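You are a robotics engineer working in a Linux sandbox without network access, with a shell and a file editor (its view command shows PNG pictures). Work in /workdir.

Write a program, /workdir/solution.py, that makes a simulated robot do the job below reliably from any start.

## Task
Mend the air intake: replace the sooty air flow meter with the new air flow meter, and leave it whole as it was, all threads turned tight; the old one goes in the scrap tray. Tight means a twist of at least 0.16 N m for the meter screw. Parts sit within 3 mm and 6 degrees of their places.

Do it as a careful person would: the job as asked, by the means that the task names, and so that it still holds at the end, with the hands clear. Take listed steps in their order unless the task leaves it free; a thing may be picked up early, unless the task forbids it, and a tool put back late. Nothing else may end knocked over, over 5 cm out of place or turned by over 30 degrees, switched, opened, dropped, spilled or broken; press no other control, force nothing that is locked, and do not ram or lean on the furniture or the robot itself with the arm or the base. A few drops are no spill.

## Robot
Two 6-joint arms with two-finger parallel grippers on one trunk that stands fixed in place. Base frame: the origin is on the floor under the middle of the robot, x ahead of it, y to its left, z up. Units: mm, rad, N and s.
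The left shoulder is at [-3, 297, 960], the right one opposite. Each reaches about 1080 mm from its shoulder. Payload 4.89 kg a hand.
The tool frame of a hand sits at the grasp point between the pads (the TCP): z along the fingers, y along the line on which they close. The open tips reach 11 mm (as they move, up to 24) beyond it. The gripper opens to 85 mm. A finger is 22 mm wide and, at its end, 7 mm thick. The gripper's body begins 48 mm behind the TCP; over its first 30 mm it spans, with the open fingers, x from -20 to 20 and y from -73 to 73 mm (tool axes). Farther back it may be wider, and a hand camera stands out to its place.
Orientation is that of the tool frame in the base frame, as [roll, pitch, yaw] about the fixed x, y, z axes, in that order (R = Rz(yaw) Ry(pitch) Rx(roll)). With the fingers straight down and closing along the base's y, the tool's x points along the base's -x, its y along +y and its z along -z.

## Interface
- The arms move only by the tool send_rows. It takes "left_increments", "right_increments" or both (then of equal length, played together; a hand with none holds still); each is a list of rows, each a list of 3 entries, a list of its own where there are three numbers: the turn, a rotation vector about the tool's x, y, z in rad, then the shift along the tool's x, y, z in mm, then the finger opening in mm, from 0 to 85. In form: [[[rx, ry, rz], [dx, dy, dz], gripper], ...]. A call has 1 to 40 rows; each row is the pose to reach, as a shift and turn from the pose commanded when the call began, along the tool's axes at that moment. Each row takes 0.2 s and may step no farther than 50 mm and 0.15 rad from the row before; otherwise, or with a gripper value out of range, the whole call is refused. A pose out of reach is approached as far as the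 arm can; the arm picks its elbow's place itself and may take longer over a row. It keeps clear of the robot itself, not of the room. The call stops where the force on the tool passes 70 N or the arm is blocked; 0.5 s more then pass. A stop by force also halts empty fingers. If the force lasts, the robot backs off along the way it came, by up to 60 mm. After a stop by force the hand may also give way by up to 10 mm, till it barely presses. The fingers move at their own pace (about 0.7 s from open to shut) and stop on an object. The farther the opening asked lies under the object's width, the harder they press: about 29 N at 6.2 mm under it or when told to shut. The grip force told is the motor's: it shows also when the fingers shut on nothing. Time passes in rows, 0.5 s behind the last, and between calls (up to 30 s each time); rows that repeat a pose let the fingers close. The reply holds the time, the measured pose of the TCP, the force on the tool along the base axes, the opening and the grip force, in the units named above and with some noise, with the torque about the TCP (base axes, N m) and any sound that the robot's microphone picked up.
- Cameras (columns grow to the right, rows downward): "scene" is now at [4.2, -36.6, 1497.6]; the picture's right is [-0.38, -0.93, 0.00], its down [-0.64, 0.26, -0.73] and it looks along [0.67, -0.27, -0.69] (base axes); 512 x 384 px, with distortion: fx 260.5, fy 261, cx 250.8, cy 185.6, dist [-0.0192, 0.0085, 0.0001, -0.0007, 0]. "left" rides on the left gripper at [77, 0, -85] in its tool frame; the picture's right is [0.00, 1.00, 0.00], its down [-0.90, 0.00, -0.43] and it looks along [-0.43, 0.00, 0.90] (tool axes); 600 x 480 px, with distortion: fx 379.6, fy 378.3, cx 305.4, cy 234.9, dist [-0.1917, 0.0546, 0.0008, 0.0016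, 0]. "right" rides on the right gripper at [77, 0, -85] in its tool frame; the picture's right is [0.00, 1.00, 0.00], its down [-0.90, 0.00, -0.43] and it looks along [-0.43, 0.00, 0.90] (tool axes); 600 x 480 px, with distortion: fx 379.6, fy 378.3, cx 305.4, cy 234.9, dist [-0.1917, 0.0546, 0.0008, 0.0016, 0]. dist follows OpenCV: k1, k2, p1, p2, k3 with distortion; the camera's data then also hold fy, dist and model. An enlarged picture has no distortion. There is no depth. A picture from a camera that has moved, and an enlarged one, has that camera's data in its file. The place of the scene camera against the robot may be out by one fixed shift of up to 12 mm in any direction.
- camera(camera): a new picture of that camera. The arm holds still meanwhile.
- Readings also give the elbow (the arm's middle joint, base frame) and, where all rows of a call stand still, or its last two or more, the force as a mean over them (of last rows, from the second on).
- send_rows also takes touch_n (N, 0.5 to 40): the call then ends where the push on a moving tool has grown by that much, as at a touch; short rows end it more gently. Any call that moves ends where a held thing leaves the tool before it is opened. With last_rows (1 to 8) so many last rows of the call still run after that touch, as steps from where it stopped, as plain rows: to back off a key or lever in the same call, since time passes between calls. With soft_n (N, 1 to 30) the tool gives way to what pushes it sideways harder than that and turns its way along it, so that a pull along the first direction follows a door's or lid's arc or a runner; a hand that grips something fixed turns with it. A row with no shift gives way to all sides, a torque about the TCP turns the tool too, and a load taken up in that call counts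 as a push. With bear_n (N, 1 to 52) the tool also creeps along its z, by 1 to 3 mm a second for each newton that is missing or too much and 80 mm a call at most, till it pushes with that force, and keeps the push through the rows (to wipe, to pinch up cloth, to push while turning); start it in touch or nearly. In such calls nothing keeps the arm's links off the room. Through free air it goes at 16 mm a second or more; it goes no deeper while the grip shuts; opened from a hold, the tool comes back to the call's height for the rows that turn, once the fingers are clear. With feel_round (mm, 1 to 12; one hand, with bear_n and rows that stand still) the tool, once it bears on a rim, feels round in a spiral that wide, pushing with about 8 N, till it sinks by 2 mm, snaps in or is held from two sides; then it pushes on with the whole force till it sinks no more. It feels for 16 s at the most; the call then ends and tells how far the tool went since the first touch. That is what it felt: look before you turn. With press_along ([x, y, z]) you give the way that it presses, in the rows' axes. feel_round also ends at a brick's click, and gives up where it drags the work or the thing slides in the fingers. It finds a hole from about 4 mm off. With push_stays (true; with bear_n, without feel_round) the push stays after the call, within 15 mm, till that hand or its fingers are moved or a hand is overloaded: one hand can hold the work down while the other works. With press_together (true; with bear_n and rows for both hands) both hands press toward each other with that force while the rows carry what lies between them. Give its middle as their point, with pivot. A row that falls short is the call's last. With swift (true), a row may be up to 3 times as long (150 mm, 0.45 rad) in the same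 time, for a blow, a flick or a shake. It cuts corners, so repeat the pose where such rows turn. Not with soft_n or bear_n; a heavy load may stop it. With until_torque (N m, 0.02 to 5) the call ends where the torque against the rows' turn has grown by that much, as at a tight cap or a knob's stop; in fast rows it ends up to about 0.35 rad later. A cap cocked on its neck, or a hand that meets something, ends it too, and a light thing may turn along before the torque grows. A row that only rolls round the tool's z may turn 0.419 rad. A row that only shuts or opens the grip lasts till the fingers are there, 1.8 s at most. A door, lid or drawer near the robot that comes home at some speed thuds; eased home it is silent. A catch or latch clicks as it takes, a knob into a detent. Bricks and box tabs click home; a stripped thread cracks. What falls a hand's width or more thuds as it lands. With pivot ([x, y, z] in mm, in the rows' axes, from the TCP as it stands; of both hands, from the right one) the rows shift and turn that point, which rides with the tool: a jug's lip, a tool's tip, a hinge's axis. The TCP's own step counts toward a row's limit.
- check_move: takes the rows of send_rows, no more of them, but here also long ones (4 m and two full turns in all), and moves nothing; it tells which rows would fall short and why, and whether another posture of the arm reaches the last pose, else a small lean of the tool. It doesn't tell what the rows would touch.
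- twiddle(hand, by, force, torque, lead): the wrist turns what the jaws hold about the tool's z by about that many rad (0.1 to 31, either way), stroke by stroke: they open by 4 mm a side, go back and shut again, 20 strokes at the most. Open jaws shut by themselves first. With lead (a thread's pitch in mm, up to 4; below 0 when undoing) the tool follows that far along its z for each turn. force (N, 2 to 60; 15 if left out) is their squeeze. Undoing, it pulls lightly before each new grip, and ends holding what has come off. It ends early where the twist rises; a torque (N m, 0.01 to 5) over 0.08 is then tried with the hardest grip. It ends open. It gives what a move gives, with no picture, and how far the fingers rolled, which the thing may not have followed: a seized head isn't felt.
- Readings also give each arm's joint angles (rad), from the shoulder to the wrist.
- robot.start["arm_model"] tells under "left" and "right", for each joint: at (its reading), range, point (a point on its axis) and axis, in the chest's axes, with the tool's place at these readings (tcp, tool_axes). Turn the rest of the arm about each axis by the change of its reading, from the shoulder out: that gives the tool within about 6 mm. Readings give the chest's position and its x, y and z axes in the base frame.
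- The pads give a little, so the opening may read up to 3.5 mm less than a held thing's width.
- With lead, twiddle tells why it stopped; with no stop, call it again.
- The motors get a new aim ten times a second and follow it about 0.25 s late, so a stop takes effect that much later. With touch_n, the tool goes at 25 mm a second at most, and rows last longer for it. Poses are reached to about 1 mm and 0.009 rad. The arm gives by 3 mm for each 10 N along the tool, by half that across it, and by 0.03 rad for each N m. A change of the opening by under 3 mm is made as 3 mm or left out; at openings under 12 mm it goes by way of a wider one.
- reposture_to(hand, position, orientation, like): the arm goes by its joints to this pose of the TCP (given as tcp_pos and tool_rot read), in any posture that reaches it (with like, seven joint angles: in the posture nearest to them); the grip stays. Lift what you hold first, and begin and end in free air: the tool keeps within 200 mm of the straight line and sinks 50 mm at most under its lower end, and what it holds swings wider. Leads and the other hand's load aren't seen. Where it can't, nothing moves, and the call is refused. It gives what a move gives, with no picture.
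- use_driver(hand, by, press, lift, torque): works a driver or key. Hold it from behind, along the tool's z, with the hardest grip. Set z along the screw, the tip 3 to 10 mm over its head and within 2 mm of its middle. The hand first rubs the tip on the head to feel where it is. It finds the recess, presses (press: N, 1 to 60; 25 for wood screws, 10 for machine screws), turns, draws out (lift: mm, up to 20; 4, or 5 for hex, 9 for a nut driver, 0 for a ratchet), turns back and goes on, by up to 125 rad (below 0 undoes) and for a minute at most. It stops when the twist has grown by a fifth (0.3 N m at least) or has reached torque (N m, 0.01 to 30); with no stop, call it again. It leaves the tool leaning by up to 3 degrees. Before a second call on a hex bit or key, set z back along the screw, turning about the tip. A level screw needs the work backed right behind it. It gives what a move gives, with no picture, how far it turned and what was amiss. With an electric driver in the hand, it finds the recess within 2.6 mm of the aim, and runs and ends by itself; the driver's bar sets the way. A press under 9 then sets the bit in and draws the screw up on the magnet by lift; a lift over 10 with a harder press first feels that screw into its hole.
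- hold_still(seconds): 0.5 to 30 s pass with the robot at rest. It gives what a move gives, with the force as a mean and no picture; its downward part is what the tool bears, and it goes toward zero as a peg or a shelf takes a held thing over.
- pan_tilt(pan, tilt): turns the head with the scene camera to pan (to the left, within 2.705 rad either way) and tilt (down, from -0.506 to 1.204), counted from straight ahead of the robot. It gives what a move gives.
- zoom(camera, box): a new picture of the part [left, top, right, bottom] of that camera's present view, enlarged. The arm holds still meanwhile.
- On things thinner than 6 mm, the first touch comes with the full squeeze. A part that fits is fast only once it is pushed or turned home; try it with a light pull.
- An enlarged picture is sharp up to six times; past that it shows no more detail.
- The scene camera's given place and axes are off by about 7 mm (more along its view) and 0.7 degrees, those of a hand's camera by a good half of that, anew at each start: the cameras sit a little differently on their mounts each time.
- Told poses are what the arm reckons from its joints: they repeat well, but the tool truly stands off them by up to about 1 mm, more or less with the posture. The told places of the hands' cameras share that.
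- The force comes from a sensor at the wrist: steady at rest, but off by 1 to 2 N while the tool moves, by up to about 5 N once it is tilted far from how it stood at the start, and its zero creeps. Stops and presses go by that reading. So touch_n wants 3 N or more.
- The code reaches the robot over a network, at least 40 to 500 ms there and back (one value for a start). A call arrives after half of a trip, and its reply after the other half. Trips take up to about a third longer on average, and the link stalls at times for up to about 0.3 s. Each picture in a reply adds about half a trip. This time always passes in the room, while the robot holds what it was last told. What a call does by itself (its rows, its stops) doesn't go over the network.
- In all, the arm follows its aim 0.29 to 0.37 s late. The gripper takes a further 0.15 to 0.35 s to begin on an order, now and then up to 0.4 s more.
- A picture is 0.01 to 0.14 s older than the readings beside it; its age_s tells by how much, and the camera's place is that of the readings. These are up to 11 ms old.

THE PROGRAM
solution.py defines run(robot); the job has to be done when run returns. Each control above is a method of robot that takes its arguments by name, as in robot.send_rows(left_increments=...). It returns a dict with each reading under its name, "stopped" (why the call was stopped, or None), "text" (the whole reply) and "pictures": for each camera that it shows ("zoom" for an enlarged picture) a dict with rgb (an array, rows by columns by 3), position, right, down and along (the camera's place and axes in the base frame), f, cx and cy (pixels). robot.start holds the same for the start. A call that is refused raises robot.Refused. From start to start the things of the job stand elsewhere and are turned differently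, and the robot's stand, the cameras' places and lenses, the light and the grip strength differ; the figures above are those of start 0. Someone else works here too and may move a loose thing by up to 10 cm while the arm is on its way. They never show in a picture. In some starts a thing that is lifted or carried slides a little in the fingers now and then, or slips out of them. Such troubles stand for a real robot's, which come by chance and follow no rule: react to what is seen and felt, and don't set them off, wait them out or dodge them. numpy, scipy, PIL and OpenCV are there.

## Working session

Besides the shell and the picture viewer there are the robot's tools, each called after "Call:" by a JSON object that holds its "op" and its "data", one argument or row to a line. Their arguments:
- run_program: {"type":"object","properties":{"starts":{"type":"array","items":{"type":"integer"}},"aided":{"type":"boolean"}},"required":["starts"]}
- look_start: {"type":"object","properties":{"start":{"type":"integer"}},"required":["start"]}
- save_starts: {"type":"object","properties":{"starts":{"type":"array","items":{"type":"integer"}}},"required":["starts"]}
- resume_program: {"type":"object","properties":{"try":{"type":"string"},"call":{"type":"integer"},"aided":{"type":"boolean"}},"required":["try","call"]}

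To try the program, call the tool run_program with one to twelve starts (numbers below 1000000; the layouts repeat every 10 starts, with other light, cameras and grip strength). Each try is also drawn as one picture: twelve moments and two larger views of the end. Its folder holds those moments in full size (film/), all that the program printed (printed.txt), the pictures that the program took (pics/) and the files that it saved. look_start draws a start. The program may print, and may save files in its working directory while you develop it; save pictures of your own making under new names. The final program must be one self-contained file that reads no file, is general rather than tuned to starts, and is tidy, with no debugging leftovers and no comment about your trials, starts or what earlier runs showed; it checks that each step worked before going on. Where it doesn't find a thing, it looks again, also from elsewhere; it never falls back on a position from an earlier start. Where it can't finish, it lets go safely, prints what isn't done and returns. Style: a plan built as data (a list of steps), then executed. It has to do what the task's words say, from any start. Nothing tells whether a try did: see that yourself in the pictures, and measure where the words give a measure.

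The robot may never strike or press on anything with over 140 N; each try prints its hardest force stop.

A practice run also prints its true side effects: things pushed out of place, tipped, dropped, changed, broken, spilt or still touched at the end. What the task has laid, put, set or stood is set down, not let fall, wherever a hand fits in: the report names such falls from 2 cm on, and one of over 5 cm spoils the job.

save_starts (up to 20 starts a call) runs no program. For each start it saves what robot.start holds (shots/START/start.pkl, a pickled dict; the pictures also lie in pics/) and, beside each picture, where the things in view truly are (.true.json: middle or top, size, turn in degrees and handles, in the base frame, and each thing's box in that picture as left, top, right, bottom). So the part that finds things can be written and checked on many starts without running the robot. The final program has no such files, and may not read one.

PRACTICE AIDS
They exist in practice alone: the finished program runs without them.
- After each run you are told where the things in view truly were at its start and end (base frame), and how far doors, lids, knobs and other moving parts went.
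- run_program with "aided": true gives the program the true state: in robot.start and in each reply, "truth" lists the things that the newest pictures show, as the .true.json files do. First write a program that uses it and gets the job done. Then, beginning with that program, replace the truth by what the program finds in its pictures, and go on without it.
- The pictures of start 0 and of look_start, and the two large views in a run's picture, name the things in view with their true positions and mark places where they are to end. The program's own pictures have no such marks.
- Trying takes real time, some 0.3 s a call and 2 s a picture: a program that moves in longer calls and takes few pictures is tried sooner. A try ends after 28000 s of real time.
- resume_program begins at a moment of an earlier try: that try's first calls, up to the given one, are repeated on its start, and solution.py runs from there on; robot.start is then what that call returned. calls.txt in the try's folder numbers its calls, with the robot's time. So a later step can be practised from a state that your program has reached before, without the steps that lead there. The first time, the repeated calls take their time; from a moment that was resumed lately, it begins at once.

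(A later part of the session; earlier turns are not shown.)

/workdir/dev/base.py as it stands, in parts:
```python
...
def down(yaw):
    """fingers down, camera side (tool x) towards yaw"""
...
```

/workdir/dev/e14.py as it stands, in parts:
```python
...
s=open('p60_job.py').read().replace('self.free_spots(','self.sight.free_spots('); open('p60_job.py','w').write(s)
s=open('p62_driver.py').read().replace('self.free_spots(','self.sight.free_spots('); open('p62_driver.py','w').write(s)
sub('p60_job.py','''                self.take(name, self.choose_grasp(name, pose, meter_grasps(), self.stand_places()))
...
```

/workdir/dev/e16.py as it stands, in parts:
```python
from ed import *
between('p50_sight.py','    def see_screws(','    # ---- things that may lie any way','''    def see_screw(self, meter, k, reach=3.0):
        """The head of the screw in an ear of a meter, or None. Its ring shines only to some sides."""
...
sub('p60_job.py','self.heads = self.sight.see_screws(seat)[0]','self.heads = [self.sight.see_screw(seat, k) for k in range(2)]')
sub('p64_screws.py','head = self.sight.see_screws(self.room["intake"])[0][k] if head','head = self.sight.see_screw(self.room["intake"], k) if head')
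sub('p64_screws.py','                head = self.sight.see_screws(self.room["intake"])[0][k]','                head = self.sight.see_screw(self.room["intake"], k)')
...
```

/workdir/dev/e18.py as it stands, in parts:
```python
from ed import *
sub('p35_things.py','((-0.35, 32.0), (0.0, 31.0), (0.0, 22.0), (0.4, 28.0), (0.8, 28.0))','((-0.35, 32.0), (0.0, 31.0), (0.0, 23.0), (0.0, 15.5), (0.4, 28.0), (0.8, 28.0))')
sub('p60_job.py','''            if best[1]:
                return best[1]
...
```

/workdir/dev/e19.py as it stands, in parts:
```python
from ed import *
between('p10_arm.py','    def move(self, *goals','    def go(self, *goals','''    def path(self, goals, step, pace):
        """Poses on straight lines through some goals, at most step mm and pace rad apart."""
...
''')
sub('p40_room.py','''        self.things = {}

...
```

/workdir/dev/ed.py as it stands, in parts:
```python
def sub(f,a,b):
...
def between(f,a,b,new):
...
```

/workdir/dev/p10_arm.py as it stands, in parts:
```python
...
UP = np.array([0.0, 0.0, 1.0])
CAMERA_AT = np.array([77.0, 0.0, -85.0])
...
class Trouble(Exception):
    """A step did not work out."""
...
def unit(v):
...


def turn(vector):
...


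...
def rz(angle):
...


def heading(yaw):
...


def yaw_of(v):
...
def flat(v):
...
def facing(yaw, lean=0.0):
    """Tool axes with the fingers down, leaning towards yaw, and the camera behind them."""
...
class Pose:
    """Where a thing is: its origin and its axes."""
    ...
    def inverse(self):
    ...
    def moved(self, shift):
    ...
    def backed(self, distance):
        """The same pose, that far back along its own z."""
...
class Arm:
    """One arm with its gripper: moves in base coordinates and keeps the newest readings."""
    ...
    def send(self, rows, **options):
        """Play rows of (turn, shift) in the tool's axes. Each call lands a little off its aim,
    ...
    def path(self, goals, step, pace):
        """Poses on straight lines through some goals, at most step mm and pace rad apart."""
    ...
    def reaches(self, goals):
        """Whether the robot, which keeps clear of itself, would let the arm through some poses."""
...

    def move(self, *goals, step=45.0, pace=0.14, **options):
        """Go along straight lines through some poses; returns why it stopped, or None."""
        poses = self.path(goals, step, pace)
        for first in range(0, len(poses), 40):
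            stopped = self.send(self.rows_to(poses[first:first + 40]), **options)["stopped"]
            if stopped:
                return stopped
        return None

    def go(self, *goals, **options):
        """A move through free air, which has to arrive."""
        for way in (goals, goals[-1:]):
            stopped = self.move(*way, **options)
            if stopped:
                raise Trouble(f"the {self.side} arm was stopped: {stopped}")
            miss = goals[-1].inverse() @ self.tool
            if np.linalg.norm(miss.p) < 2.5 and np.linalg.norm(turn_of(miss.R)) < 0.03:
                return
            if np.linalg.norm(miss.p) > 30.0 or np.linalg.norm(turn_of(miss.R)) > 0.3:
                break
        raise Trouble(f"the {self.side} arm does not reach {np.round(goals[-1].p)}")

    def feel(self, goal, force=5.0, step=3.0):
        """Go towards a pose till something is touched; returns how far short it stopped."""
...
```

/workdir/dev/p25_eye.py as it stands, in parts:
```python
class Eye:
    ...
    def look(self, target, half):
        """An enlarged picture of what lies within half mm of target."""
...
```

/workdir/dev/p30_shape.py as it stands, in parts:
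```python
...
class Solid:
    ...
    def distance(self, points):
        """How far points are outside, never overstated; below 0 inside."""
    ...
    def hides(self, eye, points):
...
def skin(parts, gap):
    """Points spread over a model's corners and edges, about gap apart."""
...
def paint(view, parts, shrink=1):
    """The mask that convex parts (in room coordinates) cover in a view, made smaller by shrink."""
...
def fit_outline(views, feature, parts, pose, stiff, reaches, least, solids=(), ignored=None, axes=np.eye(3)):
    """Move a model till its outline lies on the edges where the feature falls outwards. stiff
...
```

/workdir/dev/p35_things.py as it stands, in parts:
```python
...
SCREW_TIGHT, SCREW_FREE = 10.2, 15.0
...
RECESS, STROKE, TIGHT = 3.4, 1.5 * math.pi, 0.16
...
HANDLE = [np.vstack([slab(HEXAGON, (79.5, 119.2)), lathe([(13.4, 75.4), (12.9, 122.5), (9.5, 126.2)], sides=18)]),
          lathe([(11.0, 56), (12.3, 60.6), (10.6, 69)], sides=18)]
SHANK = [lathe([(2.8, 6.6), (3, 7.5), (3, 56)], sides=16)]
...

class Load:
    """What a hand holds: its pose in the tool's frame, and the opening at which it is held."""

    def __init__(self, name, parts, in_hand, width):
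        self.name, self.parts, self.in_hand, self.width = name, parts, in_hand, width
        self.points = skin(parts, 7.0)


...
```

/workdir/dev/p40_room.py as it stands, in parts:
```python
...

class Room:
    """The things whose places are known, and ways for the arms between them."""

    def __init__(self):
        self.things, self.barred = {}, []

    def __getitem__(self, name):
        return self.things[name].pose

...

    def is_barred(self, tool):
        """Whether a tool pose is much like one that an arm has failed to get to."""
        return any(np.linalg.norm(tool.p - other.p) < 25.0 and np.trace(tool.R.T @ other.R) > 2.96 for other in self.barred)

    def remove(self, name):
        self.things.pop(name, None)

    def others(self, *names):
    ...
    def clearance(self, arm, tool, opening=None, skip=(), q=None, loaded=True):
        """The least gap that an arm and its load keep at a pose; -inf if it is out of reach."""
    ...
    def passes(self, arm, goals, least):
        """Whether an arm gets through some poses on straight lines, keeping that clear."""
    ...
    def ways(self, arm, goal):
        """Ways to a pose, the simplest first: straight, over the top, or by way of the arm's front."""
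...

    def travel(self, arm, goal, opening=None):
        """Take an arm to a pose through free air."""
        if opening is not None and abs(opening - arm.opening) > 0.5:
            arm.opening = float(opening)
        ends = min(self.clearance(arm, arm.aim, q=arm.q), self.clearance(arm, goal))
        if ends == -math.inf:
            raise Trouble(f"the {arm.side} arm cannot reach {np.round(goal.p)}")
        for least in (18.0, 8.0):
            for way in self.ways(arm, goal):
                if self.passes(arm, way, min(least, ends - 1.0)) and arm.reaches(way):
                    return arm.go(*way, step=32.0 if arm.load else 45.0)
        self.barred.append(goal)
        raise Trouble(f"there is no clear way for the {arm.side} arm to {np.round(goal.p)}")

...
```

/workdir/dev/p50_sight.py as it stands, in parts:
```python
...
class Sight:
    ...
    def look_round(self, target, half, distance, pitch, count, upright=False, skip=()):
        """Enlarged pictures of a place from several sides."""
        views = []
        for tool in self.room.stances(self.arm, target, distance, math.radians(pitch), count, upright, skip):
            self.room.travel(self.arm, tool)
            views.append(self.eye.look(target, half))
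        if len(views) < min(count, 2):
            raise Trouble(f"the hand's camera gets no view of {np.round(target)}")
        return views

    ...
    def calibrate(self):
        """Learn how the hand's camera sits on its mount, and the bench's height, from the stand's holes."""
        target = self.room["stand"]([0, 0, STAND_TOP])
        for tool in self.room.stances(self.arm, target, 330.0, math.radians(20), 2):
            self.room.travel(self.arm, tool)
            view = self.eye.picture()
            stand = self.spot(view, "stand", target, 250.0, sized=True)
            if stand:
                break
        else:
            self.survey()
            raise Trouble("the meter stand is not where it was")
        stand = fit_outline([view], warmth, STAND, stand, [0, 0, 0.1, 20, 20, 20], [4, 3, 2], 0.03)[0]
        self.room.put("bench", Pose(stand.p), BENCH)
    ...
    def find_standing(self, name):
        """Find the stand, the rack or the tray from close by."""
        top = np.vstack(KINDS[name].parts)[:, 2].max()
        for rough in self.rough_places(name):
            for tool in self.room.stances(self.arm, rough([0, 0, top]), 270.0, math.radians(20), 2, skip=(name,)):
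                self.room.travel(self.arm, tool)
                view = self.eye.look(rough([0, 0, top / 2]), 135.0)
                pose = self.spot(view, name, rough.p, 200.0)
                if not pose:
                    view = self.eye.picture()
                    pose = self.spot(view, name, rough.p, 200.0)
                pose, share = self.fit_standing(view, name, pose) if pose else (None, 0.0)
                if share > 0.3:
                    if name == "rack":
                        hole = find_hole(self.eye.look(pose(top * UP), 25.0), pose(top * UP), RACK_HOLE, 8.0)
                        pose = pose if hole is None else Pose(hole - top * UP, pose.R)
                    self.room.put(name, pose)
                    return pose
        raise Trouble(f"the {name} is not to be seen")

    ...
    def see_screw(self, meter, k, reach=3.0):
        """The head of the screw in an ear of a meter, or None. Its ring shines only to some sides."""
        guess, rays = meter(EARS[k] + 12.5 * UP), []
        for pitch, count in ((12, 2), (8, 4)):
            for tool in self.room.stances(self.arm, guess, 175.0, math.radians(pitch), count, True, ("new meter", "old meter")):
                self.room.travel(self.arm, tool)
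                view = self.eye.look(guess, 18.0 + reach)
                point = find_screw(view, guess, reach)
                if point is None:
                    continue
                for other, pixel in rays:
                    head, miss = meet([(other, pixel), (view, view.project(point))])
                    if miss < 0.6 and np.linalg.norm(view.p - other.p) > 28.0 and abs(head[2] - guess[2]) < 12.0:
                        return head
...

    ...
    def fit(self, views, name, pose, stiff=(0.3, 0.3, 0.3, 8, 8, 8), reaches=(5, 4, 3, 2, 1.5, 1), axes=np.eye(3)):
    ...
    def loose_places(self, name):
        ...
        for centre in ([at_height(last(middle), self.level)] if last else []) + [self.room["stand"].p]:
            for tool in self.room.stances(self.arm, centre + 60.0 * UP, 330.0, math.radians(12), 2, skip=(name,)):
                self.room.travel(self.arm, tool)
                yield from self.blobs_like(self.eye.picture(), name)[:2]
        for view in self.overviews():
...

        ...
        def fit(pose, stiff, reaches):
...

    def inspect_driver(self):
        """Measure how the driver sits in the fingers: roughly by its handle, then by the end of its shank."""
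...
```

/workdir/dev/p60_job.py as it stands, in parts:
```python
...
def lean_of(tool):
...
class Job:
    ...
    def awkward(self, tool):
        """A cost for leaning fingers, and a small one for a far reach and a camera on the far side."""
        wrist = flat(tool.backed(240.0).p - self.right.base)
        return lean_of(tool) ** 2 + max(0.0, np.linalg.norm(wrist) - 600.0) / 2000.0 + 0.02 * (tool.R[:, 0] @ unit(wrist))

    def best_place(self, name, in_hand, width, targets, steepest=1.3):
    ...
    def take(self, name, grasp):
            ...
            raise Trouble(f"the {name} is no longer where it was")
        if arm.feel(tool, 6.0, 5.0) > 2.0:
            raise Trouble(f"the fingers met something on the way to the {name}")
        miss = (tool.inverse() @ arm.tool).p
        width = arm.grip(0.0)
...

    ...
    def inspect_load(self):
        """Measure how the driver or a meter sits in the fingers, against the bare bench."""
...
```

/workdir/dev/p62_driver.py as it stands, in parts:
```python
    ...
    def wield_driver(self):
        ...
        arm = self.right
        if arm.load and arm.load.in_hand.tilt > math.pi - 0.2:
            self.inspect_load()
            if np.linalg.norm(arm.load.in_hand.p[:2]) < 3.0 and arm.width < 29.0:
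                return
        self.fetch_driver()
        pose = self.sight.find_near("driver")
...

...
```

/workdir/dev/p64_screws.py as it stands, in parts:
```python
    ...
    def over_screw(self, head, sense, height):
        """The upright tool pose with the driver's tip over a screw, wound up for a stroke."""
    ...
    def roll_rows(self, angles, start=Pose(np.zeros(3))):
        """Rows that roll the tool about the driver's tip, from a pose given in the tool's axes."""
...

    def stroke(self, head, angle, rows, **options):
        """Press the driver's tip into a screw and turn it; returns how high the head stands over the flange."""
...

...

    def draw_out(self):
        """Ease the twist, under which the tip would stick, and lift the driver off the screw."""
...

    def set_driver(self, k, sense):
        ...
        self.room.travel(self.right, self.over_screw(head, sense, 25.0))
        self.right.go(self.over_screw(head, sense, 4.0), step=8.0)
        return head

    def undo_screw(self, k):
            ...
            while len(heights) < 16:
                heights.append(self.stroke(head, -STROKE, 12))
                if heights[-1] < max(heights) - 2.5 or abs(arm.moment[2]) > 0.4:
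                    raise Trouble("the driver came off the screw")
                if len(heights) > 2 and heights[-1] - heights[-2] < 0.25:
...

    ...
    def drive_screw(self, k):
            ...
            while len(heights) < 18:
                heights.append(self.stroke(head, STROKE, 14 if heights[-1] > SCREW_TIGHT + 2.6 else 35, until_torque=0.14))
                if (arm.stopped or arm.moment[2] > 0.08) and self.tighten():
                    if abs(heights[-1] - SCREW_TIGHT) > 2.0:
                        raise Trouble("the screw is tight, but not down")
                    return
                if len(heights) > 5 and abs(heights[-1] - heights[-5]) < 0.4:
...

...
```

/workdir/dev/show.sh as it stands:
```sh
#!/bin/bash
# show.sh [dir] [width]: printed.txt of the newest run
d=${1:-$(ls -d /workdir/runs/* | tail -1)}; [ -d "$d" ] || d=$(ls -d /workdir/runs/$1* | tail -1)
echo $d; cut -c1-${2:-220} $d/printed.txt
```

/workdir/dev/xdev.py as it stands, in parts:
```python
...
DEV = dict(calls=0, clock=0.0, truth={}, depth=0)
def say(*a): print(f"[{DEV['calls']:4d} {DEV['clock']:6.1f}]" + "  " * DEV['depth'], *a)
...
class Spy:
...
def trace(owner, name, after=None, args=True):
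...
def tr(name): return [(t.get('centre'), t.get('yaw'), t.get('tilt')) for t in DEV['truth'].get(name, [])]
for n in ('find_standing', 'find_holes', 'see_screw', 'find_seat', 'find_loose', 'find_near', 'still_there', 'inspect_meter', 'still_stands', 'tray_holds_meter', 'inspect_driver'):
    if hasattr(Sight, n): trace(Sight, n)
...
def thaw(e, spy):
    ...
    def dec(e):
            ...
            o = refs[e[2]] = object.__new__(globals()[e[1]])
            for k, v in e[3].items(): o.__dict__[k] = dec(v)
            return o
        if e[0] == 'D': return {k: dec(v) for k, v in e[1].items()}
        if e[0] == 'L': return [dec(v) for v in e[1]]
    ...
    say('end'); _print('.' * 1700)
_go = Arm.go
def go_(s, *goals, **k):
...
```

```bash
cd /workdir/dev; cat > e20.py <<'EOF'
from ed import *
sub('p40_room.py','self.things, self.barred = {}, []','self.things, self.failures = {}, []')
between('p40_room.py','    def is_barred','    def remove','''    def failures_near(self, tool):
        """How often an arm has failed to get to a tool pose much like this one."""
        return sum(np.linalg.norm(tool.p - other.p) < 80.0 and np.trace(tool.R.T @ other.R) > 2.95 for other in self.failures)

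''')
between('p40_room.py','    def travel(self',None,'''    def way_to(self, arm, goal):
        """A way through free air to a pose, or None."""
        ends = min(self.clearance(arm, arm.aim, q=arm.q), self.clearance(arm, goal))
        for least in (18.0, 8.0) if ends > -math.inf else ():
            for way in self.ways(arm, goal):
                if self.passes(arm, way, min(least, ends - 1.0)) and arm.reaches(way):
                    return way
        return None

    def travel(self, arm, goal, opening=None):
        """Take an arm to a pose through free air."""
        if opening is not None and abs(opening - arm.opening) > 0.5:
            arm.opening = float(opening)
        way = self.way_to(arm, goal)
        if way is None:
            self.failures.append(goal)
            raise Trouble(f"there is no clear way for the {arm.side} arm to {np.round(goal.p)}")
        arm.go(*way)

    def stances(self, arm, target, distance, pitch, upright, skip):
        """Tool poses from which the hand's camera sees a point, about pitch away from straight down."""
        outward = yaw_of(target - arm.base)
        screens = [solid for solid in self.others(*skip) if solid.distance(target[None])[0] > 3.0]
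        for swing, more, farther in itertools.product(np.radians(np.arange(-150, 151, 30)), (0.0, 0.25, 0.5), (0.0, 50.0)):
            ray = math.sin(pitch + more) * heading(outward + swing) - math.cos(pitch + more) * UP
            axes = facing(outward + swing, more if upright else pitch + more - math.radians(14))
            camera = target - (distance + farther) * ray
            if not any(solid.hides(camera, target[None])[0] for solid in screens):
                cost = (1.5 if upright else 0.7) * more + farther / 400 + 0.01 * abs(swing)
                yield Stance(Pose(camera - axes @ CAMERA_AT, axes), ray, cost, swing)

    def spread(self, arm, stances, visited, count):
        """Takes clear stances out of a list, as unlike each other and those visited as may be."""
        def worth(stance):
            if visited + chosen:
                return min(np.linalg.norm(stance.ray - other.ray) for other in visited + chosen) - 1.5 * stance.cost
            return -stance.cost - 0.05 * abs(abs(stance.swing) - math.pi / 2)

        chosen = []
        while stances and len(visited + chosen) < count:
            stance = stances.pop(max(range(len(stances)), key=lambda k: worth(stances[k])))
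            if self.clearance(arm, stance.tool) > 18.0:
                chosen.append(stance)
        chosen.sort(key=lambda stance: stance.swing)
        if chosen and np.trace(arm.aim.R.T @ chosen[-1].tool.R) > np.trace(arm.aim.R.T @ chosen[0].tool.R):
            chosen.reverse()
        return chosen

    def tour(self, arm, target, distance, pitch, count, upright=False, skip=()):
        """Takes the hand's camera round a point, and yields at each of so many stops; pitch is in degrees."""
        stances, visited = list(self.stances(arm, target, distance, math.radians(pitch), upright, skip)), []
        for _ in range(5):
            for stance in self.spread(arm, stances, visited, count):
                way = self.way_to(arm, stance.tool)
                if way:
                    arm.go(*way)
                    visited.append(stance)
                    yield
''')
sub('p40_room.py','class Room:','''Stance = collections.namedtuple("Stance", "tool ray cost swing")


class Room:''')
sub('p10_arm.py','''    def go(self, *goals, **options):
        """A move through free air, which has to arrive."""
''','''    def go(self, *goals, step=None):
        """A move through free air, which has to arrive."""
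''')
sub('p10_arm.py','stopped = self.move(*way, **options)','stopped = self.move(*way, step=step or (32.0 if self.load else 45.0))')
sub('p10_arm.py','def move(self, *goals, step=45.0, pace=0.14, **options):','def move(self, *goals, step, **options):')
sub('p10_arm.py','poses = self.path(goals, step, pace)','poses = self.path(goals, step, 0.14)')
sub('p50_sight.py','''        views = []
        for tool in self.room.stances(self.arm, target, distance, math.radians(pitch), count, upright, skip):
            self.room.travel(self.arm, tool)
            views.append(self.eye.look(target, half))
''','''        views = [self.eye.look(target, half) for _ in self.room.tour(self.arm, target, distance, pitch, count, upright, skip)]
''')
sub('p50_sight.py','''        for tool in self.room.stances(self.arm, target, 330.0, math.radians(20), 2):
            self.room.travel(self.arm, tool)
''','''        for _ in self.room.tour(self.arm, target, 330.0, 20, 2):
''')
sub('p50_sight.py','''            for tool in self.room.stances(self.arm, rough([0, 0, top]), 270.0, math.radians(20), 2, skip=(name,)):
                self.room.travel(self.arm, tool)
''','''            for _ in self.room.tour(self.arm, rough([0, 0, top]), 270.0, 20, 2, skip=(name,)):
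''')
sub('p50_sight.py','''            for tool in self.room.stances(self.arm, guess, 175.0, math.radians(pitch), count, True, ("new meter", "old meter")):
                self.room.travel(self.arm, tool)
''','''            for _ in self.room.tour(self.arm, guess, 175.0, pitch, count, True, ("new meter", "old meter")):
''')
sub('p50_sight.py','''            for tool in self.room.stances(self.arm, centre + 60.0 * UP, 330.0, math.radians(12), 2, skip=(name,)):
                self.room.travel(self.arm, tool)
''','''            for _ in self.room.tour(self.arm, centre + 60.0 * UP, 330.0, 12, 2, skip=(name,)):
''')
between('p50_sight.py','    def inspect_driver',None,'''    def see_handle(self):
        """The pose of the driver in the tool's frame, as its handle shows it."""
        tool, noted = self.arm.tool, self.arm.load.in_hand
        view = self.eye.look((tool @ noted)(90.0 * UP), 45.0)
        twists = (0.0, math.pi / 6) if abs(self.arm.width - self.arm.load.width) > 1.5 else (0.0,)
        guesses = [Pose([x, 0, z], turn([0, angle, 0])) @ noted @ Pose(np.zeros(3), rz(twist))
                   for angle, x, z, twist in itertools.product((0, -0.2, 0.2), (0, -12, 12), (0, 8), twists)]
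        fits = [fit_outline([view], greenness, HANDLE, tool @ guess, [0.01, 0.15, 0.01, 12, 0.5, 5], (8, 5, 3, 2, 1, 0.6), 0.05,
                            axes=tool.R) for guess in guesses]
        pose, share = max(fits, key=lambda fit: fit[1])
        if share < 0.4:
            raise Trouble("the driver is not to be seen in the fingers")
        return tool.inverse() @ pose

    def inspect_driver(self):
        """Measure how the driver sits in the fingers: roughly by its handle, then by the end of its shank."""
        tool, load = self.arm.tool, self.arm.load
        load.handle, load.width = self.see_handle(), self.arm.width
        pose = tool @ load.handle
        view = self.eye.look(pose(8.0 * UP), 14.0)
        handle = cv2.dilate(paint(view, [pose(part) for part in HANDLE]), np.ones((21, 21), np.uint8))
        fine, share = fit_outline([view], darkness, SHANK, pose, [0, 0, 0, 2, 2, 0], (2.5, 1.5, 0.8, 0.4), 0.04,
                                  ignored=[handle], axes=tool.R)
        load.in_hand = tool.inverse() @ (fine if share > 0.4 else pose)
        return load.in_hand, share

    def follow_driver(self):
        """Note how far the driver has slid along the fingers; it has to be measured anew if it has turned."""
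        load, seen = self.arm.load, self.see_handle()
        slide = seen.p - load.handle.p
        if np.linalg.norm(slide[:2]) > 1.5 or not drives_well(seen, self.arm.width):
            raise Trouble("the driver has shifted in the fingers")
        if abs(slide[2]) > 1.3:
            load.in_hand, load.handle = load.in_hand.moved(slide[2] * UP), load.handle.moved(slide[2] * UP)
''')
sub('p35_things.py','''class Load:''','''def drives_well(in_hand, width):
    """Whether the driver sits in the fingers straight and deep enough, and on its flats."""
    return in_hand.tilt > math.pi - 0.07 and np.linalg.norm(in_hand.p[:2]) < 4.5 and in_hand.p[2] < 114.0 and width < 29.0


class Load:''')
sub('p35_things.py','''        self.points = skin(parts, 7.0)
''','''        self.points, self.handle = skin(parts, 7.0), in_hand
''')
sub('p60_job.py','''        """A cost for leaning fingers, and a small one for a far reach and a camera on the far side."""
        wrist = flat(tool.backed(240.0).p - self.right.base)
        return lean_of(tool) ** 2 + max(0.0, np.linalg.norm(wrist) - 600.0) / 2000.0 + 0.02 * (tool.R[:, 0] @ unit(wrist))
''','''        """A cost for leaning fingers and past failures, and a small one for a far reach and a camera on the far side."""
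        wrist = flat(tool.backed(240.0).p - self.right.base)
        cost = lean_of(tool) ** 2 + 0.5 * self.room.failures_near(tool)
        return cost + max(0.0, np.linalg.norm(wrist) - 600.0) / 2000.0 + 0.02 * (tool.R[:, 0] @ unit(wrist))
''')
sub('p60_job.py','''        if arm.feel(tool, 6.0, 5.0) > 2.0:
            raise''','''        if arm.feel(tool, 6.0, 5.0) > 2.0:
            self.room.failures.append(tool)
            raise''')
sub('p62_driver.py','''        if arm.load and arm.load.in_hand.tilt > math.pi - 0.2:
            self.inspect_load()
            if np.linalg.norm(arm.load.in_hand.p[:2]) < 3.0 and arm.width < 29.0:
                return
''','''        if arm.load and arm.load.name == "driver":
            self.inspect_load()
            if drives_well(arm.load.in_hand, arm.width):
                return
''')
between('p64_screws.py','    def stroke(self','    def draw_out','''    def stroke(self, head, angle, rows, torque):
        """Press the driver's tip into a screw and turn it; notes and returns how high the head then stands."""
        arm = self.right
        start = Pose((head + 1.0 * UP - (arm.aim @ arm.load.in_hand).p) @ arm.aim.R)
        angles = np.r_[0.0, 0.0, np.linspace(0.0, angle, rows + 1), angle, angle]
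        arm.send(self.roll_rows(angles, start), bear_n=10.0, until_torque=torque)
        head[2] = (arm.tool @ arm.load.in_hand).p[2] + RECESS
        return head[2] - self.room["intake"].p[2]

    def wind_back(self, sense):
        """Draw the driver out of the recess, set it upright, turn it back for the next stroke and look at it."""
        arm = self.right
        angle = -sense * STROKE / 2 - arm.roll
        angles = np.linspace(0.0, angle, math.ceil(abs(angle) / 0.4) + 1)
        tip, upright = arm.load.in_hand.p, turn(np.cross(UP, -UP @ arm.aim.R))
        arm.send(self.roll_rows([0.0], Pose(-6.0 * UP)) + self.roll_rows([0.0], Pose(-12.0 * UP))
                 + self.roll_rows(angles, Pose(tip - upright @ tip - 12.0 * UP, upright)))
        self.sight.follow_driver()

''')
sub('p64_screws.py','''        self.right.go(self.over_screw(head, sense, 4.0), step=8.0)
        return head
''','''        self.sight.follow_driver()
        self.right.go(self.over_screw(head, sense, 5.0), step=8.0)
        return head
''')
sub('p64_screws.py','''                heights.append(self.stroke(head, -STROKE, 12))
                if heights[-1] < max(heights) - 2.5 or abs(arm.moment[2]) > 0.4:
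''','''                heights.append(self.stroke(head, -STROKE, 12, 0.55))
                if heights[-1] < max(heights) - 2.5 or arm.stopped:
''')
sub('p64_screws.py','else 35, until_torque=0.14))','else 35, 0.14))')
sub('p64_screws.py','''                    if abs(heights[-1] - SCREW_TIGHT) > 2.0:
                        raise Trouble("the screw is tight, but not down")
''','''                    if abs(heights[-1] - SCREW_TIGHT) > 2.8:
                        raise Trouble("the screw is tight, but not down")
''')
sub('xdev.py',"'tray_holds_meter', 'inspect_driver')","'tray_holds_meter', 'inspect_driver', 'see_handle')")
sub('xdev.py','''_go = Arm.go''','''_reaches = Arm.reaches
def reaches_(s, goals):
    r = _reaches(s, goals)
    if not r or not DEV.get('told'): say('check_move', r, goals[-1], DEV['reply'].get('text', '')[:300]); DEV['told'] = 1
    return r
Arm.reaches = reaches_
_go = Arm.go''')
sub('xdev.py','''            for k, v in e[3].items(): o.__dict__[k] = dec(v)
''','''            for k, v in e[3].items(): o.__dict__[k] = dec(v)
            if e[1] == 'Room': o.__dict__.setdefault('failures', [])
''')
sub('lib.py','''            for k, v in e[3].items(): o.__dict__[k] = dec(v)
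''','''            for k, v in e[3].items(): o.__dict__[k] = dec(v)
            if e[1] == 'Room': o.__dict__.setdefault('failures', [])
''')
EOF
python3 e20.py; grep -n "\.move(\|\.go(" p*.py; python3 build.py dev from=032_start58:7 att=6
```

```text
p10_arm.py:272:            stopped = self.move(*way, step=step or (32.0 if self.load else 45.0))
p10_arm.py:285:        self.move(goal, step=step, touch_n=force)
p40_room.py:136:        arm.go(*way)
p40_room.py:174:                    arm.go(*way)
p60_job.py:93:                    arm.go(arm.aim.moved(-3.0 * way))
p60_job.py:94:                arm.go(arm.aim.moved(70.0 * UP), step=15.0)
p60_job.py:133:        arm.go(arm.aim.backed(back), step=12.0)
p64_screws.py:57:        self.right.go(self.over_screw(head, sense, 5.0), step=8.0)
p64_screws.py:95:        arm.go(arm.aim.backed(30.0), step=8.0)
p64_screws.py:108:            arm.go(tool.moved(10.0 * UP), step=8.0)
p64_screws.py:112:                return arm.go(arm.aim.backed(30.0), step=8.0)
p64_screws.py:113:            arm.go(arm.aim.moved(4.0 * UP), step=4.0)
resume 032_start58 at call 67
2340 lines
```

Call:
{"op": "resume_program", "data": {
  "try": "032_start58",
  "call": 67,
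  "aided": true
}}

```text
start 58: the program ran to its end; ended at 523 s after 229 calls; force stops 0; side effects: meter driver is still touched; picture: runs/035_start58/film.png
truly, at the start (base frame, mm): new air flow meter middle [627.0, 10.0, 776.0], turned 152.0 degrees; meter screw middle [799.0, -248.0, 837.0], turned -45.0 degrees; sooty air flow meter middle [816.0, -265.0, 822.0], turned -45.0 degrees; scrap tray top [1005.0, -469.0, 744.0], turned -43.0 degrees; meter stand middle [655.0, -33.0, 765.0], turned -50.0 degrees
truly, at the end (base frame, mm): new air flow meter middle [624.0, -59.0, 777.0], turned 120.0 degrees; meter screw middle [799.0, -248.0, 841.0], turned 45.0 degrees; meter screw middle [822.0, -294.0, 837.0], turned -45.0 degrees; sooty air flow meter middle [816.0, -265.0, 822.0], turned -45.0 degrees; scrap tray top [1005.0, -469.0, 744.0], turned -43.0 degrees; green screwdriver middle [799.0, -247.0, 928.0], turned -132.0 degrees; meter stand middle [655.0, -33.0, 765.0], turned -50.0 degrees; tool stand middle [995.0, -264.0, 770.0], turned -40.0 degrees; scrap tray middle [1005.0, -469.0, 752.0], turned -43.0 degrees; leaflet middle [1123.0, -62.0, 873.0], turned -43.0 degrees
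he last pose)
[ 289  507.4]   check_move False P([ 776.67 -268.56  982.28] y43.1 t180.0) right hand would fall short: row 11, 12 (row 11: joint 6 at its end (1 is at the shoulder); short by 2.0 mm and 0.82 rad; another posture of the arm reaches the last pose)
[ 290  507.4]   check_move False P([ 776.67 -268.56  982.28] y43.1 t180.0) right hand would fall short: row 12, 13 (row 12: joint 6 at its end (1 is at the shoulder); short by 2.0 mm and 0.82 rad; another posture of the arm reaches the last pose)
[ 293  519.0] see_screw [P([ 812.9 -269.1  834.7] y-44.9 t0.0), 0] -> [ 799.15 -247.83  848.27]  
[ 296  521.9] see_handle [] -> P([  2.14   0.12 114.41] y179.6 t177.8)  
undo the first screw: the driver has shifted in the fingers
[ 296  521.9] FAILED undo the first screw
[ 296  521.9] end
.................................................................................................................................................................................................................................................................................................................................................................................................................................................................................................................................................................................................................................................................................................................................................................................................................................................................................................................................................................................................................................................................................................................................................................................................................................................................................................................................................................................................................................................................................................................................................................................................................................................................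...................................................................................................
```

```bash
cd /workdir; dev/show.sh "" 200 | grep -v "shares\|feel\|grip \|stop:" | sed -e 's/stroke \[\[[^]]*\], //' | cut -c1-170
```

```text
/workdir/runs/035_start58
[  67  167.2] ==== 7 undo the first screw
[  69  168.6]   check_move True P([557.02 140.59 996.67] y-38.4 t144.0) every row is in reach
[  74  179.5] find_near [driver] -> P([524.9  166.42 804.93] y-4.1 t0.2)  
[  74  179.5] choose_grasp  -> G(w27.0 z[ 0. -0. -1.] y[0. 1. 0.])  
[  77  183.2]   still_there [driver] -> True  
[  79  189.2] take [driver, G(w27.0 z[ 0. -0. -1.] y[0. 1. 0.])] -> None  
[  84  197.8]   see_handle [] -> P([  0.27   0.16 101.79] y-179.8 t178.6)  
[  85  197.8] inspect_driver [] -> [P([  1.59   0.56 101.79] y-179.8 t178.6), 0.98]  
[  88  204.7] see_handle [] -> P([  1.5    0.24 104.94] y180.0 t179.0)  
[  90  212.5] -4.71, 12, 0.55] -> 10.67 r p=[ 798.3 -246.9  946.9] f=[ 0.6 -0.3  9.7] m=[-0.06 -0.07  0.01] w=26.9 q5=-2.35 
[  92  216.7] see_handle [] -> P([  2.74   0.24 109.68] y-179.9 t177.4)  
undo the first screw: the driver has shifted in the fingers
[  94  223.0] recover [] -> None  
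[  97  227.9]   see_handle [] -> P([  2.62   0.45 109.54] y-179.9 t177.6)  
[  98  227.9] inspect_driver [] -> [P([  1.1    0.39 109.54] y-179.9 t177.6), 0.99]  
[ 102  234.2]   check_move False P([ 828.38 -220.14  933.38] y-136.9 t180.0) right hand would fall short: row 10, 11 (row 10: joint 6 at its end (1 is at the shoulder); s
[ 103  234.2]   check_move False P([ 828.38 -220.14  933.38] y-136.9 t180.0) right hand would fall short: row 10, 11, 12 (row 10: joint 6 at its end (1 is at the shoulder
[ 104  234.2]   check_move False P([ 828.38 -220.14  933.38] y-136.9 t180.0) right hand would fall short: row 11, 12 (row 11: joint 6 at its end (1 is at the shoulder); s
[ 105  234.2]   check_move False P([ 828.38 -220.14  933.38] y-136.9 t180.0) right hand would fall short: row 11, 12, 13 (row 11: joint 6 at its end (1 is at the shoulder
[ 106  234.2]   check_move False P([ 828.38 -220.14  933.38] y-136.9 t180.0) right hand would fall short: row 10, 11 (row 10: joint 6 at its end (1 is at the shoulder); s
[ 107  234.2]   check_move False P([ 828.38 -220.14  933.38] y-136.9 t180.0) right hand would fall short: row 10, 11, 12 (row 10: joint 6 at its end (1 is at the shoulder
[ 108  234.2]   check_move False P([ 828.38 -220.14  933.38] y-136.9 t180.0) right hand would fall short: row 11, 12 (row 11: joint 6 at its end (1 is at the shoulder); s
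[ 109  234.2]   check_move False P([ 828.38 -220.14  933.38] y-136.9 t180.0) right hand would fall short: row 11, 12, 13 (row 11: joint 6 at its end (1 is at the shoulder
[ 110  234.2]   check_move False P([ 820.79 -227.25  982.28] y-136.9 t180.0) right hand would fall short: row 9 (row 9: joint 6 at its end (1 is at the shoulder); short b
[ 111  234.2]   check_move False P([ 820.79 -227.25  982.28] y-136.9 t180.0) right hand would fall short: row 10, 11 (row 10: joint 6 at its end (1 is at the shoulder); s
[ 112  234.2]   check_move False P([ 820.79 -227.25  982.28] y-136.9 t180.0) right hand would fall short: row 10, 11 (row 10: joint 6 at its end (1 is at the shoulder); s
[ 113  234.2]   check_move False P([ 820.79 -227.25  982.28] y-136.9 t180.0) right hand would fall short: row 10, 11 (row 10: joint 6 at its end (1 is at the shoulder); s
[ 114  234.2]   check_move False P([ 820.79 -227.25  982.28] y-136.9 t180.0) right hand would fall short: row 10, 11 (row 10: joint 6 at its end (1 is at the shoulder); s
[ 115  234.2]   check_move False P([ 820.79 -227.25  982.28] y-136.9 t180.0) right hand would fall short: row 11, 12 (row 11: joint 6 at its end (1 is at the shoulder); s
[ 116  234.2]   check_move False P([ 820.79 -227.25  982.28] y-136.9 t180.0) right hand would fall short: row 11, 12 (row 11: joint 6 at its end (1 is at the shoulder); s
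[ 117  234.2]   check_move False P([ 820.79 -227.25  982.28] y-136.9 t180.0) right hand would fall short: row 9 (row 9: joint 6 at its end (1 is at the shoulder); short b
[ 118  234.2]   check_move False P([ 820.79 -227.25  982.28] y-136.9 t180.0) right hand would fall short: row 10, 11 (row 10: joint 6 at its end (1 is at the shoulder); s
[ 119  234.2]   check_move False P([ 820.79 -227.25  982.28] y-136.9 t180.0) right hand would fall short: row 10, 11 (row 10: joint 6 at its end (1 is at the shoulder); s
[ 120  234.2]   check_move False P([ 820.79 -227.25  982.28] y-136.9 t180.0) right hand would fall short: row 10, 11 (row 10: joint 6 at its end (1 is at the shoulder); s
[ 121  234.2]   check_move False P([ 820.79 -227.25  982.28] y-136.9 t180.0) right hand would fall short: row 10, 11 (row 10: joint 6 at its end (1 is at the shoulder); s
[ 122  234.2]   check_move False P([ 820.79 -227.25  982.28] y-136.9 t180.0) right hand would fall short: row 11, 12 (row 11: joint 6 at its end (1 is at the shoulder); s
[ 123  234.2]   check_move False P([ 820.79 -227.25  982.28] y-136.9 t180.0) right hand would fall short: row 11, 12 (row 11: joint 6 at its end (1 is at the shoulder); s
[ 124  234.2]   check_move False P([ 820.79 -227.25  982.28] y-136.9 t180.0) right hand would fall short: row 11, 12 (row 11: joint 6 at its end (1 is at the shoulder); s
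[ 127  252.0] see_screw [P([ 812.9 -269.1  834.7] y-44.9 t0.0), 0] -> [ 798.81 -247.89  845.01]  cpu 2.1
[ 130  258.0] see_handle [] -> P([  3.35   0.31 108.72] y179.9 t177.5)  
[ 132  265.5] -4.71, 12, 0.55] -> 10.57 r p=[ 798.1 -247.2  951.4] f=[-0.7 -0.3  8. ] m=[-0.01  0.1   0.  ] w=26.9 q5=-2.35 
[ 134  269.6] see_handle [] -> P([  3.59   0.48 110.47] y179.9 t177.3)  
[ 135  275.2] -4.71, 12, 0.55] -> 13.06 r p=[ 798.6 -247.6  953.9] f=[-2.6 -1.1 11.4] m=[-0.11  0.21  0.01] w=26.9 q5=-2.36 
[ 137  279.6] see_handle [] -> P([  3.17   0.19 111.37] y180.0 t177.2)  
[ 138  285.1] -4.71, 12, 0.55] -> 11.73 r p=[ 798.8 -247.3  954.4] f=[-0.8  0.   8. ] m=[-0.02  0.18 -0.01] w=26.9 q5=-2.36 
[ 140  289.2] see_handle [] -> P([  2.83   0.2  117.48] y-179.9 t177.3)  
undo the first screw: the driver has shifted in the fingers
[ 142  295.5] recover [] -> None  
[ 145  300.4]   see_handle [] -> P([  2.73   0.27 117.57] y-179.9 t177.5)  
[ 146  300.4] inspect_driver [] -> [P([  1.47   0.27 117.57] y-179.9 t177.5), 0.94]  
[ 146  300.4]   place_for_load  -> P([524.98 166.8  804.7 ] y60.0 t0.0)  
[ 147  300.4]   check_move False P([522.94 163.78 987.22] y-119.9 t177.5) right hand would fall short: row 12, 13 (row 12: joint 6 at its end (1 is at the shoulder); shor
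[ 148  300.4]   check_move False P([522.94 163.78 987.22] y-119.9 t177.5) right hand would fall short: row 12, 13 (row 12: joint 6 at its end (1 is at the shoulder); shor
[ 149  300.4]   check_move False P([522.94 163.78 987.22] y-119.9 t177.5) right hand would fall short: row 12, 13 (row 12: joint 6 at its end (1 is at the shoulder); shor
[ 150  300.4]   check_move False P([522.94 163.78 987.22] y-119.9 t177.5) right hand would fall short: row 12, 13 (row 12: joint 6 at its end (1 is at the shoulder); shor
[ 151  300.4]   check_move False P([522.94 163.78 987.22] y-119.9 t177.5) right hand would fall short: row 11, 12 (row 11: joint 6 at its end (1 is at the shoulder); shor
[ 152  300.4]   check_move False P([522.94 163.78 987.22] y-119.9 t177.5) right hand would fall short: row 12, 13 (row 12: joint 6 at its end (1 is at the shoulder); shor
[ 153  300.4]   check_move False P([522.94 163.78 987.22] y-119.9 t177.5) right hand would fall short: row 12, 13 (row 12: joint 6 at its end (1 is at the shoulder); shor
[ 154  300.4]   check_move False P([522.94 163.78 987.22] y-119.9 t177.5) right hand would fall short: row 11, 12, 13 (row 11: joint 6 at its end (1 is at the shoulder); 
[ 155  300.4]   check_move False P([522.94 163.78 987.22] y-119.9 t177.5) right hand would fall short: row 11, 12, 13 (row 11: joint 6 at its end (1 is at the shoulder); 
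[ 156  300.4]   check_move False P([522.94 163.78 987.22] y-119.9 t177.5) right hand would fall short: row 12, 13 (row 12: joint 6 at its end (1 is at the shoulder); shor
[ 157  300.4]   check_move False P([522.94 163.78 987.22] y-119.9 t177.5) right hand would fall short: row 12, 13 (row 12: joint 6 at its end (1 is at the shoulder); shor
[ 157  300.4] pass_driver RAISED there is no clear way for the right arm to [523. 164. 987.]
undo the first screw: there is no clear way for the right arm to [523. 164. 987.]
[ 158  310.4] recover [] -> None  
[ 161  312.1]   see_handle [] -> P([  3.1    0.18 117.25] y180.0 t177.4)  
[ 162  312.1] inspect_driver [] -> [P([  1.88   0.19 117.25] y180.0 t177.4), 0.94]  
[ 162  312.1]   place_for_load  -> P([524.98 166.8  804.7 ] y0.0 t0.0)  
[ 168  329.1]   let_go [] -> None  
[ 168  329.1] pass_driver [None] -> None  
[ 174  339.3] find_near [driver] -> P([525.01 166.21 805.36] y-2.5 t0.5)  
[ 174  339.3] choose_grasp  -> G(w27.0 z[ 0. -0. -1.] y[0. 1. 0.])  
[ 177  345.4]   still_there [driver] -> True  
[ 179  351.4] take [driver, G(w27.0 z[ 0. -0. -1.] y[0. 1. 0.])] -> None  
[ 184  359.9]   see_handle [] -> P([  0.76   0.37 105.  ] y179.7 t179.6)  
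[ 185  359.9] inspect_driver [] -> [P([  0.94   0.94 105.  ] y179.7 t179.6), 0.98]  
[ 189  366.3]   check_move False P([ 776.67 -268.56  982.28] y43.1 t180.0) right hand would fall short: row 10, 11 (row 10: joint 6 at its end (1 is at the shoulder); sho
[ 190  366.3]   check_move False P([ 776.67 -268.56  982.28] y43.1 t180.0) right hand would fall short: row 11, 12 (row 11: joint 6 at its end (1 is at the shoulder); sho
[ 191  366.3]   check_move False P([ 776.67 -268.56  982.28] y43.1 t180.0) right hand would fall short: row 11, 12 (row 11: joint 6 at its end (1 is at the shoulder); sho
[ 192  366.3]   check_move False P([ 776.67 -268.56  982.28] y43.1 t180.0) right hand would fall short: row 12, 13 (row 12: joint 6 at its end (1 is at the shoulder); sho
[ 193  366.3]   check_move False P([ 776.67 -268.56  982.28] y43.1 t180.0) right hand would fall short: row 9 (row 9: joint 6 at its end (1 is at the shoulder); short by 
[ 194  366.3]   check_move False P([ 776.67 -268.56  982.28] y43.1 t180.0) right hand would fall short: row 10, 11 (row 10: joint 6 at its end (1 is at the shoulder); sho
[ 195  366.3]   check_move False P([ 776.67 -268.56  982.28] y43.1 t180.0) right hand would fall short: row 10, 11 (row 10: joint 6 at its end (1 is at the shoulder); sho
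[ 196  366.3]   check_move False P([ 776.67 -268.56  982.28] y43.1 t180.0) right hand would fall short: row 10, 11 (row 10: joint 6 at its end (1 is at the shoulder); sho
[ 197  366.3]   check_move False P([ 776.67 -268.56  982.28] y43.1 t180.0) right hand would fall short: row 11, 12 (row 11: joint 6 at its end (1 is at the shoulder); sho
[ 198  366.3]   check_move False P([ 776.67 -268.56  982.28] y43.1 t180.0) right hand would fall short: row 11, 12 (row 11: joint 6 at its end (1 is at the shoulder); sho
[ 199  366.3]   check_move False P([ 776.67 -268.56  982.28] y43.1 t180.0) right hand would fall short: row 12, 13 (row 12: joint 6 at its end (1 is at the shoulder); sho
[ 202  379.1] see_screw [P([ 812.9 -269.1  834.7] y-44.9 t0.0), 0] -> [ 799.09 -247.8   846.76]  cpu 1.1
[ 205  382.0] see_handle [] -> P([  1.7    0.33 106.16] y179.5 t178.2)  
[ 207  389.5] -4.71, 12, 0.55] -> 13.51 r p=[ 799.3 -247.2  949.8] f=[-1.2 -2.1  9.8] m=[-0.21  0.24  0.01] w=27.3 q5=-2.35 
[ 209  393.6] see_handle [] -> P([  2.03   0.99 106.98] y179.7 t178.0)  
[ 210  399.2] -4.71, 12, 0.55] -> 12.12 r p=[ 799.7 -247.8  950.4] f=[-1.4 -0.9  8.6] m=[-0.18  0.2   0.  ] w=27.3 q5=-2.36 
[ 212  403.6] see_handle [] -> P([  2.39   0.28 113.1 ] y179.7 t177.6)  
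undo the first screw: the driver has shifted in the fingers
[ 214  409.9] recover [] -> None  
[ 217  414.8]   see_handle [] -> P([  1.8    0.39 112.82] y179.9 t177.8)  
[ 218  414.8] inspect_driver [] -> [P([ -0.02   0.28 112.82] y179.9 t177.8), 0.99]  
[ 222  421.1]   check_move False P([ 828.38 -220.14  933.38] y-136.9 t180.0) right hand would fall short: row 10, 11 (row 10: joint 6 at its end (1 is at the shoulder); s
[ 223  421.1]   check_move False P([ 828.38 -220.14  933.38] y-136.9 t180.0) right hand would fall short: row 10, 11, 12 (row 10: joint 6 at its end (1 is at the shoulder
[ 224  421.1]   check_move False P([ 828.38 -220.14  933.38] y-136.9 t180.0) right hand would fall short: row 11, 12 (row 11: joint 6 at its end (1 is at the shoulder); s
[ 225  421.1]   check_move False P([ 828.38 -220.14  933.38] y-136.9 t180.0) right hand would fall short: row 11, 12, 13 (row 11: joint 6 at its end (1 is at the shoulder
[ 226  421.1]   check_move False P([ 828.38 -220.14  933.38] y-136.9 t180.0) right hand would fall short: row 10, 11 (row 10: joint 6 at its end (1 is at the shoulder); s
[ 227  421.1]   check_move False P([ 828.38 -220.14  933.38] y-136.9 t180.0) right hand would fall short: row 10, 11, 12 (row 10: joint 6 at its end (1 is at the shoulder
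[ 228  421.1]   check_move False P([ 828.38 -220.14  933.38] y-136.9 t180.0) right hand would fall short: row 11, 12 (row 11: joint 6 at its end (1 is at the shoulder); s
[ 229  421.1]   check_move False P([ 828.38 -220.14  933.38] y-136.9 t180.0) right hand would fall short: row 11, 12, 13 (row 11: joint 6 at its end (1 is at the shoulder
[ 230  421.1]   check_move False P([ 820.79 -227.25  982.28] y-136.9 t180.0) right hand would fall short: row 9 (row 9: joint 6 at its end (1 is at the shoulder); short b
[ 231  421.1]   check_move False P([ 820.79 -227.25  982.28] y-136.9 t180.0) right hand would fall short: row 10, 11 (row 10: joint 6 at its end (1 is at the shoulder); s
[ 232  421.1]   check_move False P([ 820.79 -227.25  982.28] y-136.9 t180.0) right hand would fall short: row 10, 11 (row 10: joint 6 at its end (1 is at the shoulder); s
[ 233  421.1]   check_move False P([ 820.79 -227.25  982.28] y-136.9 t180.0) right hand would fall short: row 10, 11 (row 10: joint 6 at its end (1 is at the shoulder); s
[ 234  421.1]   check_move False P([ 820.79 -227.25  982.28] y-136.9 t180.0) right hand would fall short: row 10, 11 (row 10: joint 6 at its end (1 is at the shoulder); s
[ 235  421.1]   check_move False P([ 820.79 -227.25  982.28] y-136.9 t180.0) right hand would fall short: row 11, 12 (row 11: joint 6 at its end (1 is at the shoulder); s
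[ 236  421.1]   check_move False P([ 820.79 -227.25  982.28] y-136.9 t180.0) right hand would fall short: row 11, 12 (row 11: joint 6 at its end (1 is at the shoulder); s
[ 237  421.1]   check_move False P([ 820.79 -227.25  982.28] y-136.9 t180.0) right hand would fall short: row 9 (row 9: joint 6 at its end (1 is at the shoulder); short b
[ 238  421.1]   check_move False P([ 820.79 -227.25  982.28] y-136.9 t180.0) right hand would fall short: row 10, 11 (row 10: joint 6 at its end (1 is at the shoulder); s
[ 239  421.1]   check_move False P([ 820.79 -227.25  982.28] y-136.9 t180.0) right hand would fall short: row 10, 11 (row 10: joint 6 at its end (1 is at the shoulder); s
[ 240  421.1]   check_move False P([ 820.79 -227.25  982.28] y-136.9 t180.0) right hand would fall short: row 10, 11 (row 10: joint 6 at its end (1 is at the shoulder); s
[ 241  421.1]   check_move False P([ 820.79 -227.25  982.28] y-136.9 t180.0) right hand would fall short: row 10, 11 (row 10: joint 6 at its end (1 is at the shoulder); s
[ 242  421.1]   check_move False P([ 820.79 -227.25  982.28] y-136.9 t180.0) right hand would fall short: row 11, 12 (row 11: joint 6 at its end (1 is at the shoulder); s
[ 243  421.1]   check_move False P([ 820.79 -227.25  982.28] y-136.9 t180.0) right hand would fall short: row 11, 12 (row 11: joint 6 at its end (1 is at the shoulder); s
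[ 244  421.1]   check_move False P([ 820.79 -227.25  982.28] y-136.9 t180.0) right hand would fall short: row 11, 12 (row 11: joint 6 at its end (1 is at the shoulder); s
[ 247  439.5] see_screw [P([ 812.9 -269.1  834.7] y-44.9 t0.0), 0] -> [ 798.86 -248.03  848.19]  cpu 2.2
[ 250  445.7] see_handle [] -> P([  2.14   0.35 118.86] y179.8 t177.8)  
undo the first screw: the driver has shifted in the fingers
[ 251  448.8] recover [] -> None  
[ 254  453.7]   see_handle [] -> P([  2.22   0.21 118.52] y179.8 t177.9)  
[ 255  453.7] inspect_driver [] -> [P([  0.8    0.18 118.52] y179.8 t177.9), 0.97]  
[ 255  453.7]   place_for_load  -> P([524.98 166.8  804.7 ] y0.0 t0.0)  
[ 261  470.7]   let_go [] -> None  
[ 261  470.7] pass_driver [None] -> None  
[ 267  480.8] find_near [driver] -> P([525.06 166.53 805.54] y-1.6 t0.5)  
[ 267  480.8] choose_grasp  -> G(w27.0 z[ 0. -0. -1.] y[0. 1. 0.])  
[ 270  486.9]   still_there [driver] -> True  
[ 272  492.6] take [driver, G(w27.0 z[ 0. -0. -1.] y[0. 1. 0.])] -> None  
[ 277  501.2]   see_handle [] -> P([  0.82   0.21 104.83] y179.7 t179.3)  
[ 278  501.2] inspect_driver [] -> [P([  0.63   0.52 104.83] y179.7 t179.3), 0.98]  
[ 282  507.4]   check_move False P([ 776.67 -268.56  982.28] y43.1 t180.0) right hand would fall short: row 10, 11 (row 10: joint 6 at its end (1 is at the shoulder); sho
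[ 283  507.4]   check_move False P([ 776.67 -268.56  982.28] y43.1 t180.0) right hand would fall short: row 11, 12 (row 11: joint 6 at its end (1 is at the shoulder); sho
[ 284  507.4]   check_move False P([ 776.67 -268.56  982.28] y43.1 t180.0) right hand would fall short: row 11, 12 (row 11: joint 6 at its end (1 is at the shoulder); sho
[ 285  507.4]   check_move False P([ 776.67 -268.56  982.28] y43.1 t180.0) right hand would fall short: row 12, 13 (row 12: joint 6 at its end (1 is at the shoulder); sho
[ 286  507.4]   check_move False P([ 776.67 -268.56  982.28] y43.1 t180.0) right hand would fall short: row 10, 11 (row 10: joint 6 at its end (1 is at the shoulder); sho
[ 287  507.4]   check_move False P([ 776.67 -268.56  982.28] y43.1 t180.0) right hand would fall short: row 10, 11 (row 10: joint 6 at its end (1 is at the shoulder); sho
[ 288  507.4]   check_move False P([ 776.67 -268.56  982.28] y43.1 t180.0) right hand would fall short: row 11, 12 (row 11: joint 6 at its end (1 is at the shoulder); sho
[ 289  507.4]   check_move False P([ 776.67 -268.56  982.28] y43.1 t180.0) right hand would fall short: row 11, 12 (row 11: joint 6 at its end (1 is at the shoulder); sho
[ 290  507.4]   check_move False P([ 776.67 -268.56  982.28] y43.1 t180.0) right hand would fall short: row 12, 13 (row 12: joint 6 at its end (1 is at the shoulder); sho
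[ 293  519.0] see_screw [P([ 812.9 -269.1  834.7] y-44.9 t0.0), 0] -> [ 799.15 -247.83  848.27]  
[ 296  521.9] see_handle [] -> P([  2.14   0.12 114.41] y179.6 t177.8)  
undo the first screw: the driver has shifted in the fingers
[ 296  521.9] FAILED undo the first screw
[ 296  521.9] end
..........................................................................................................................................................................
```

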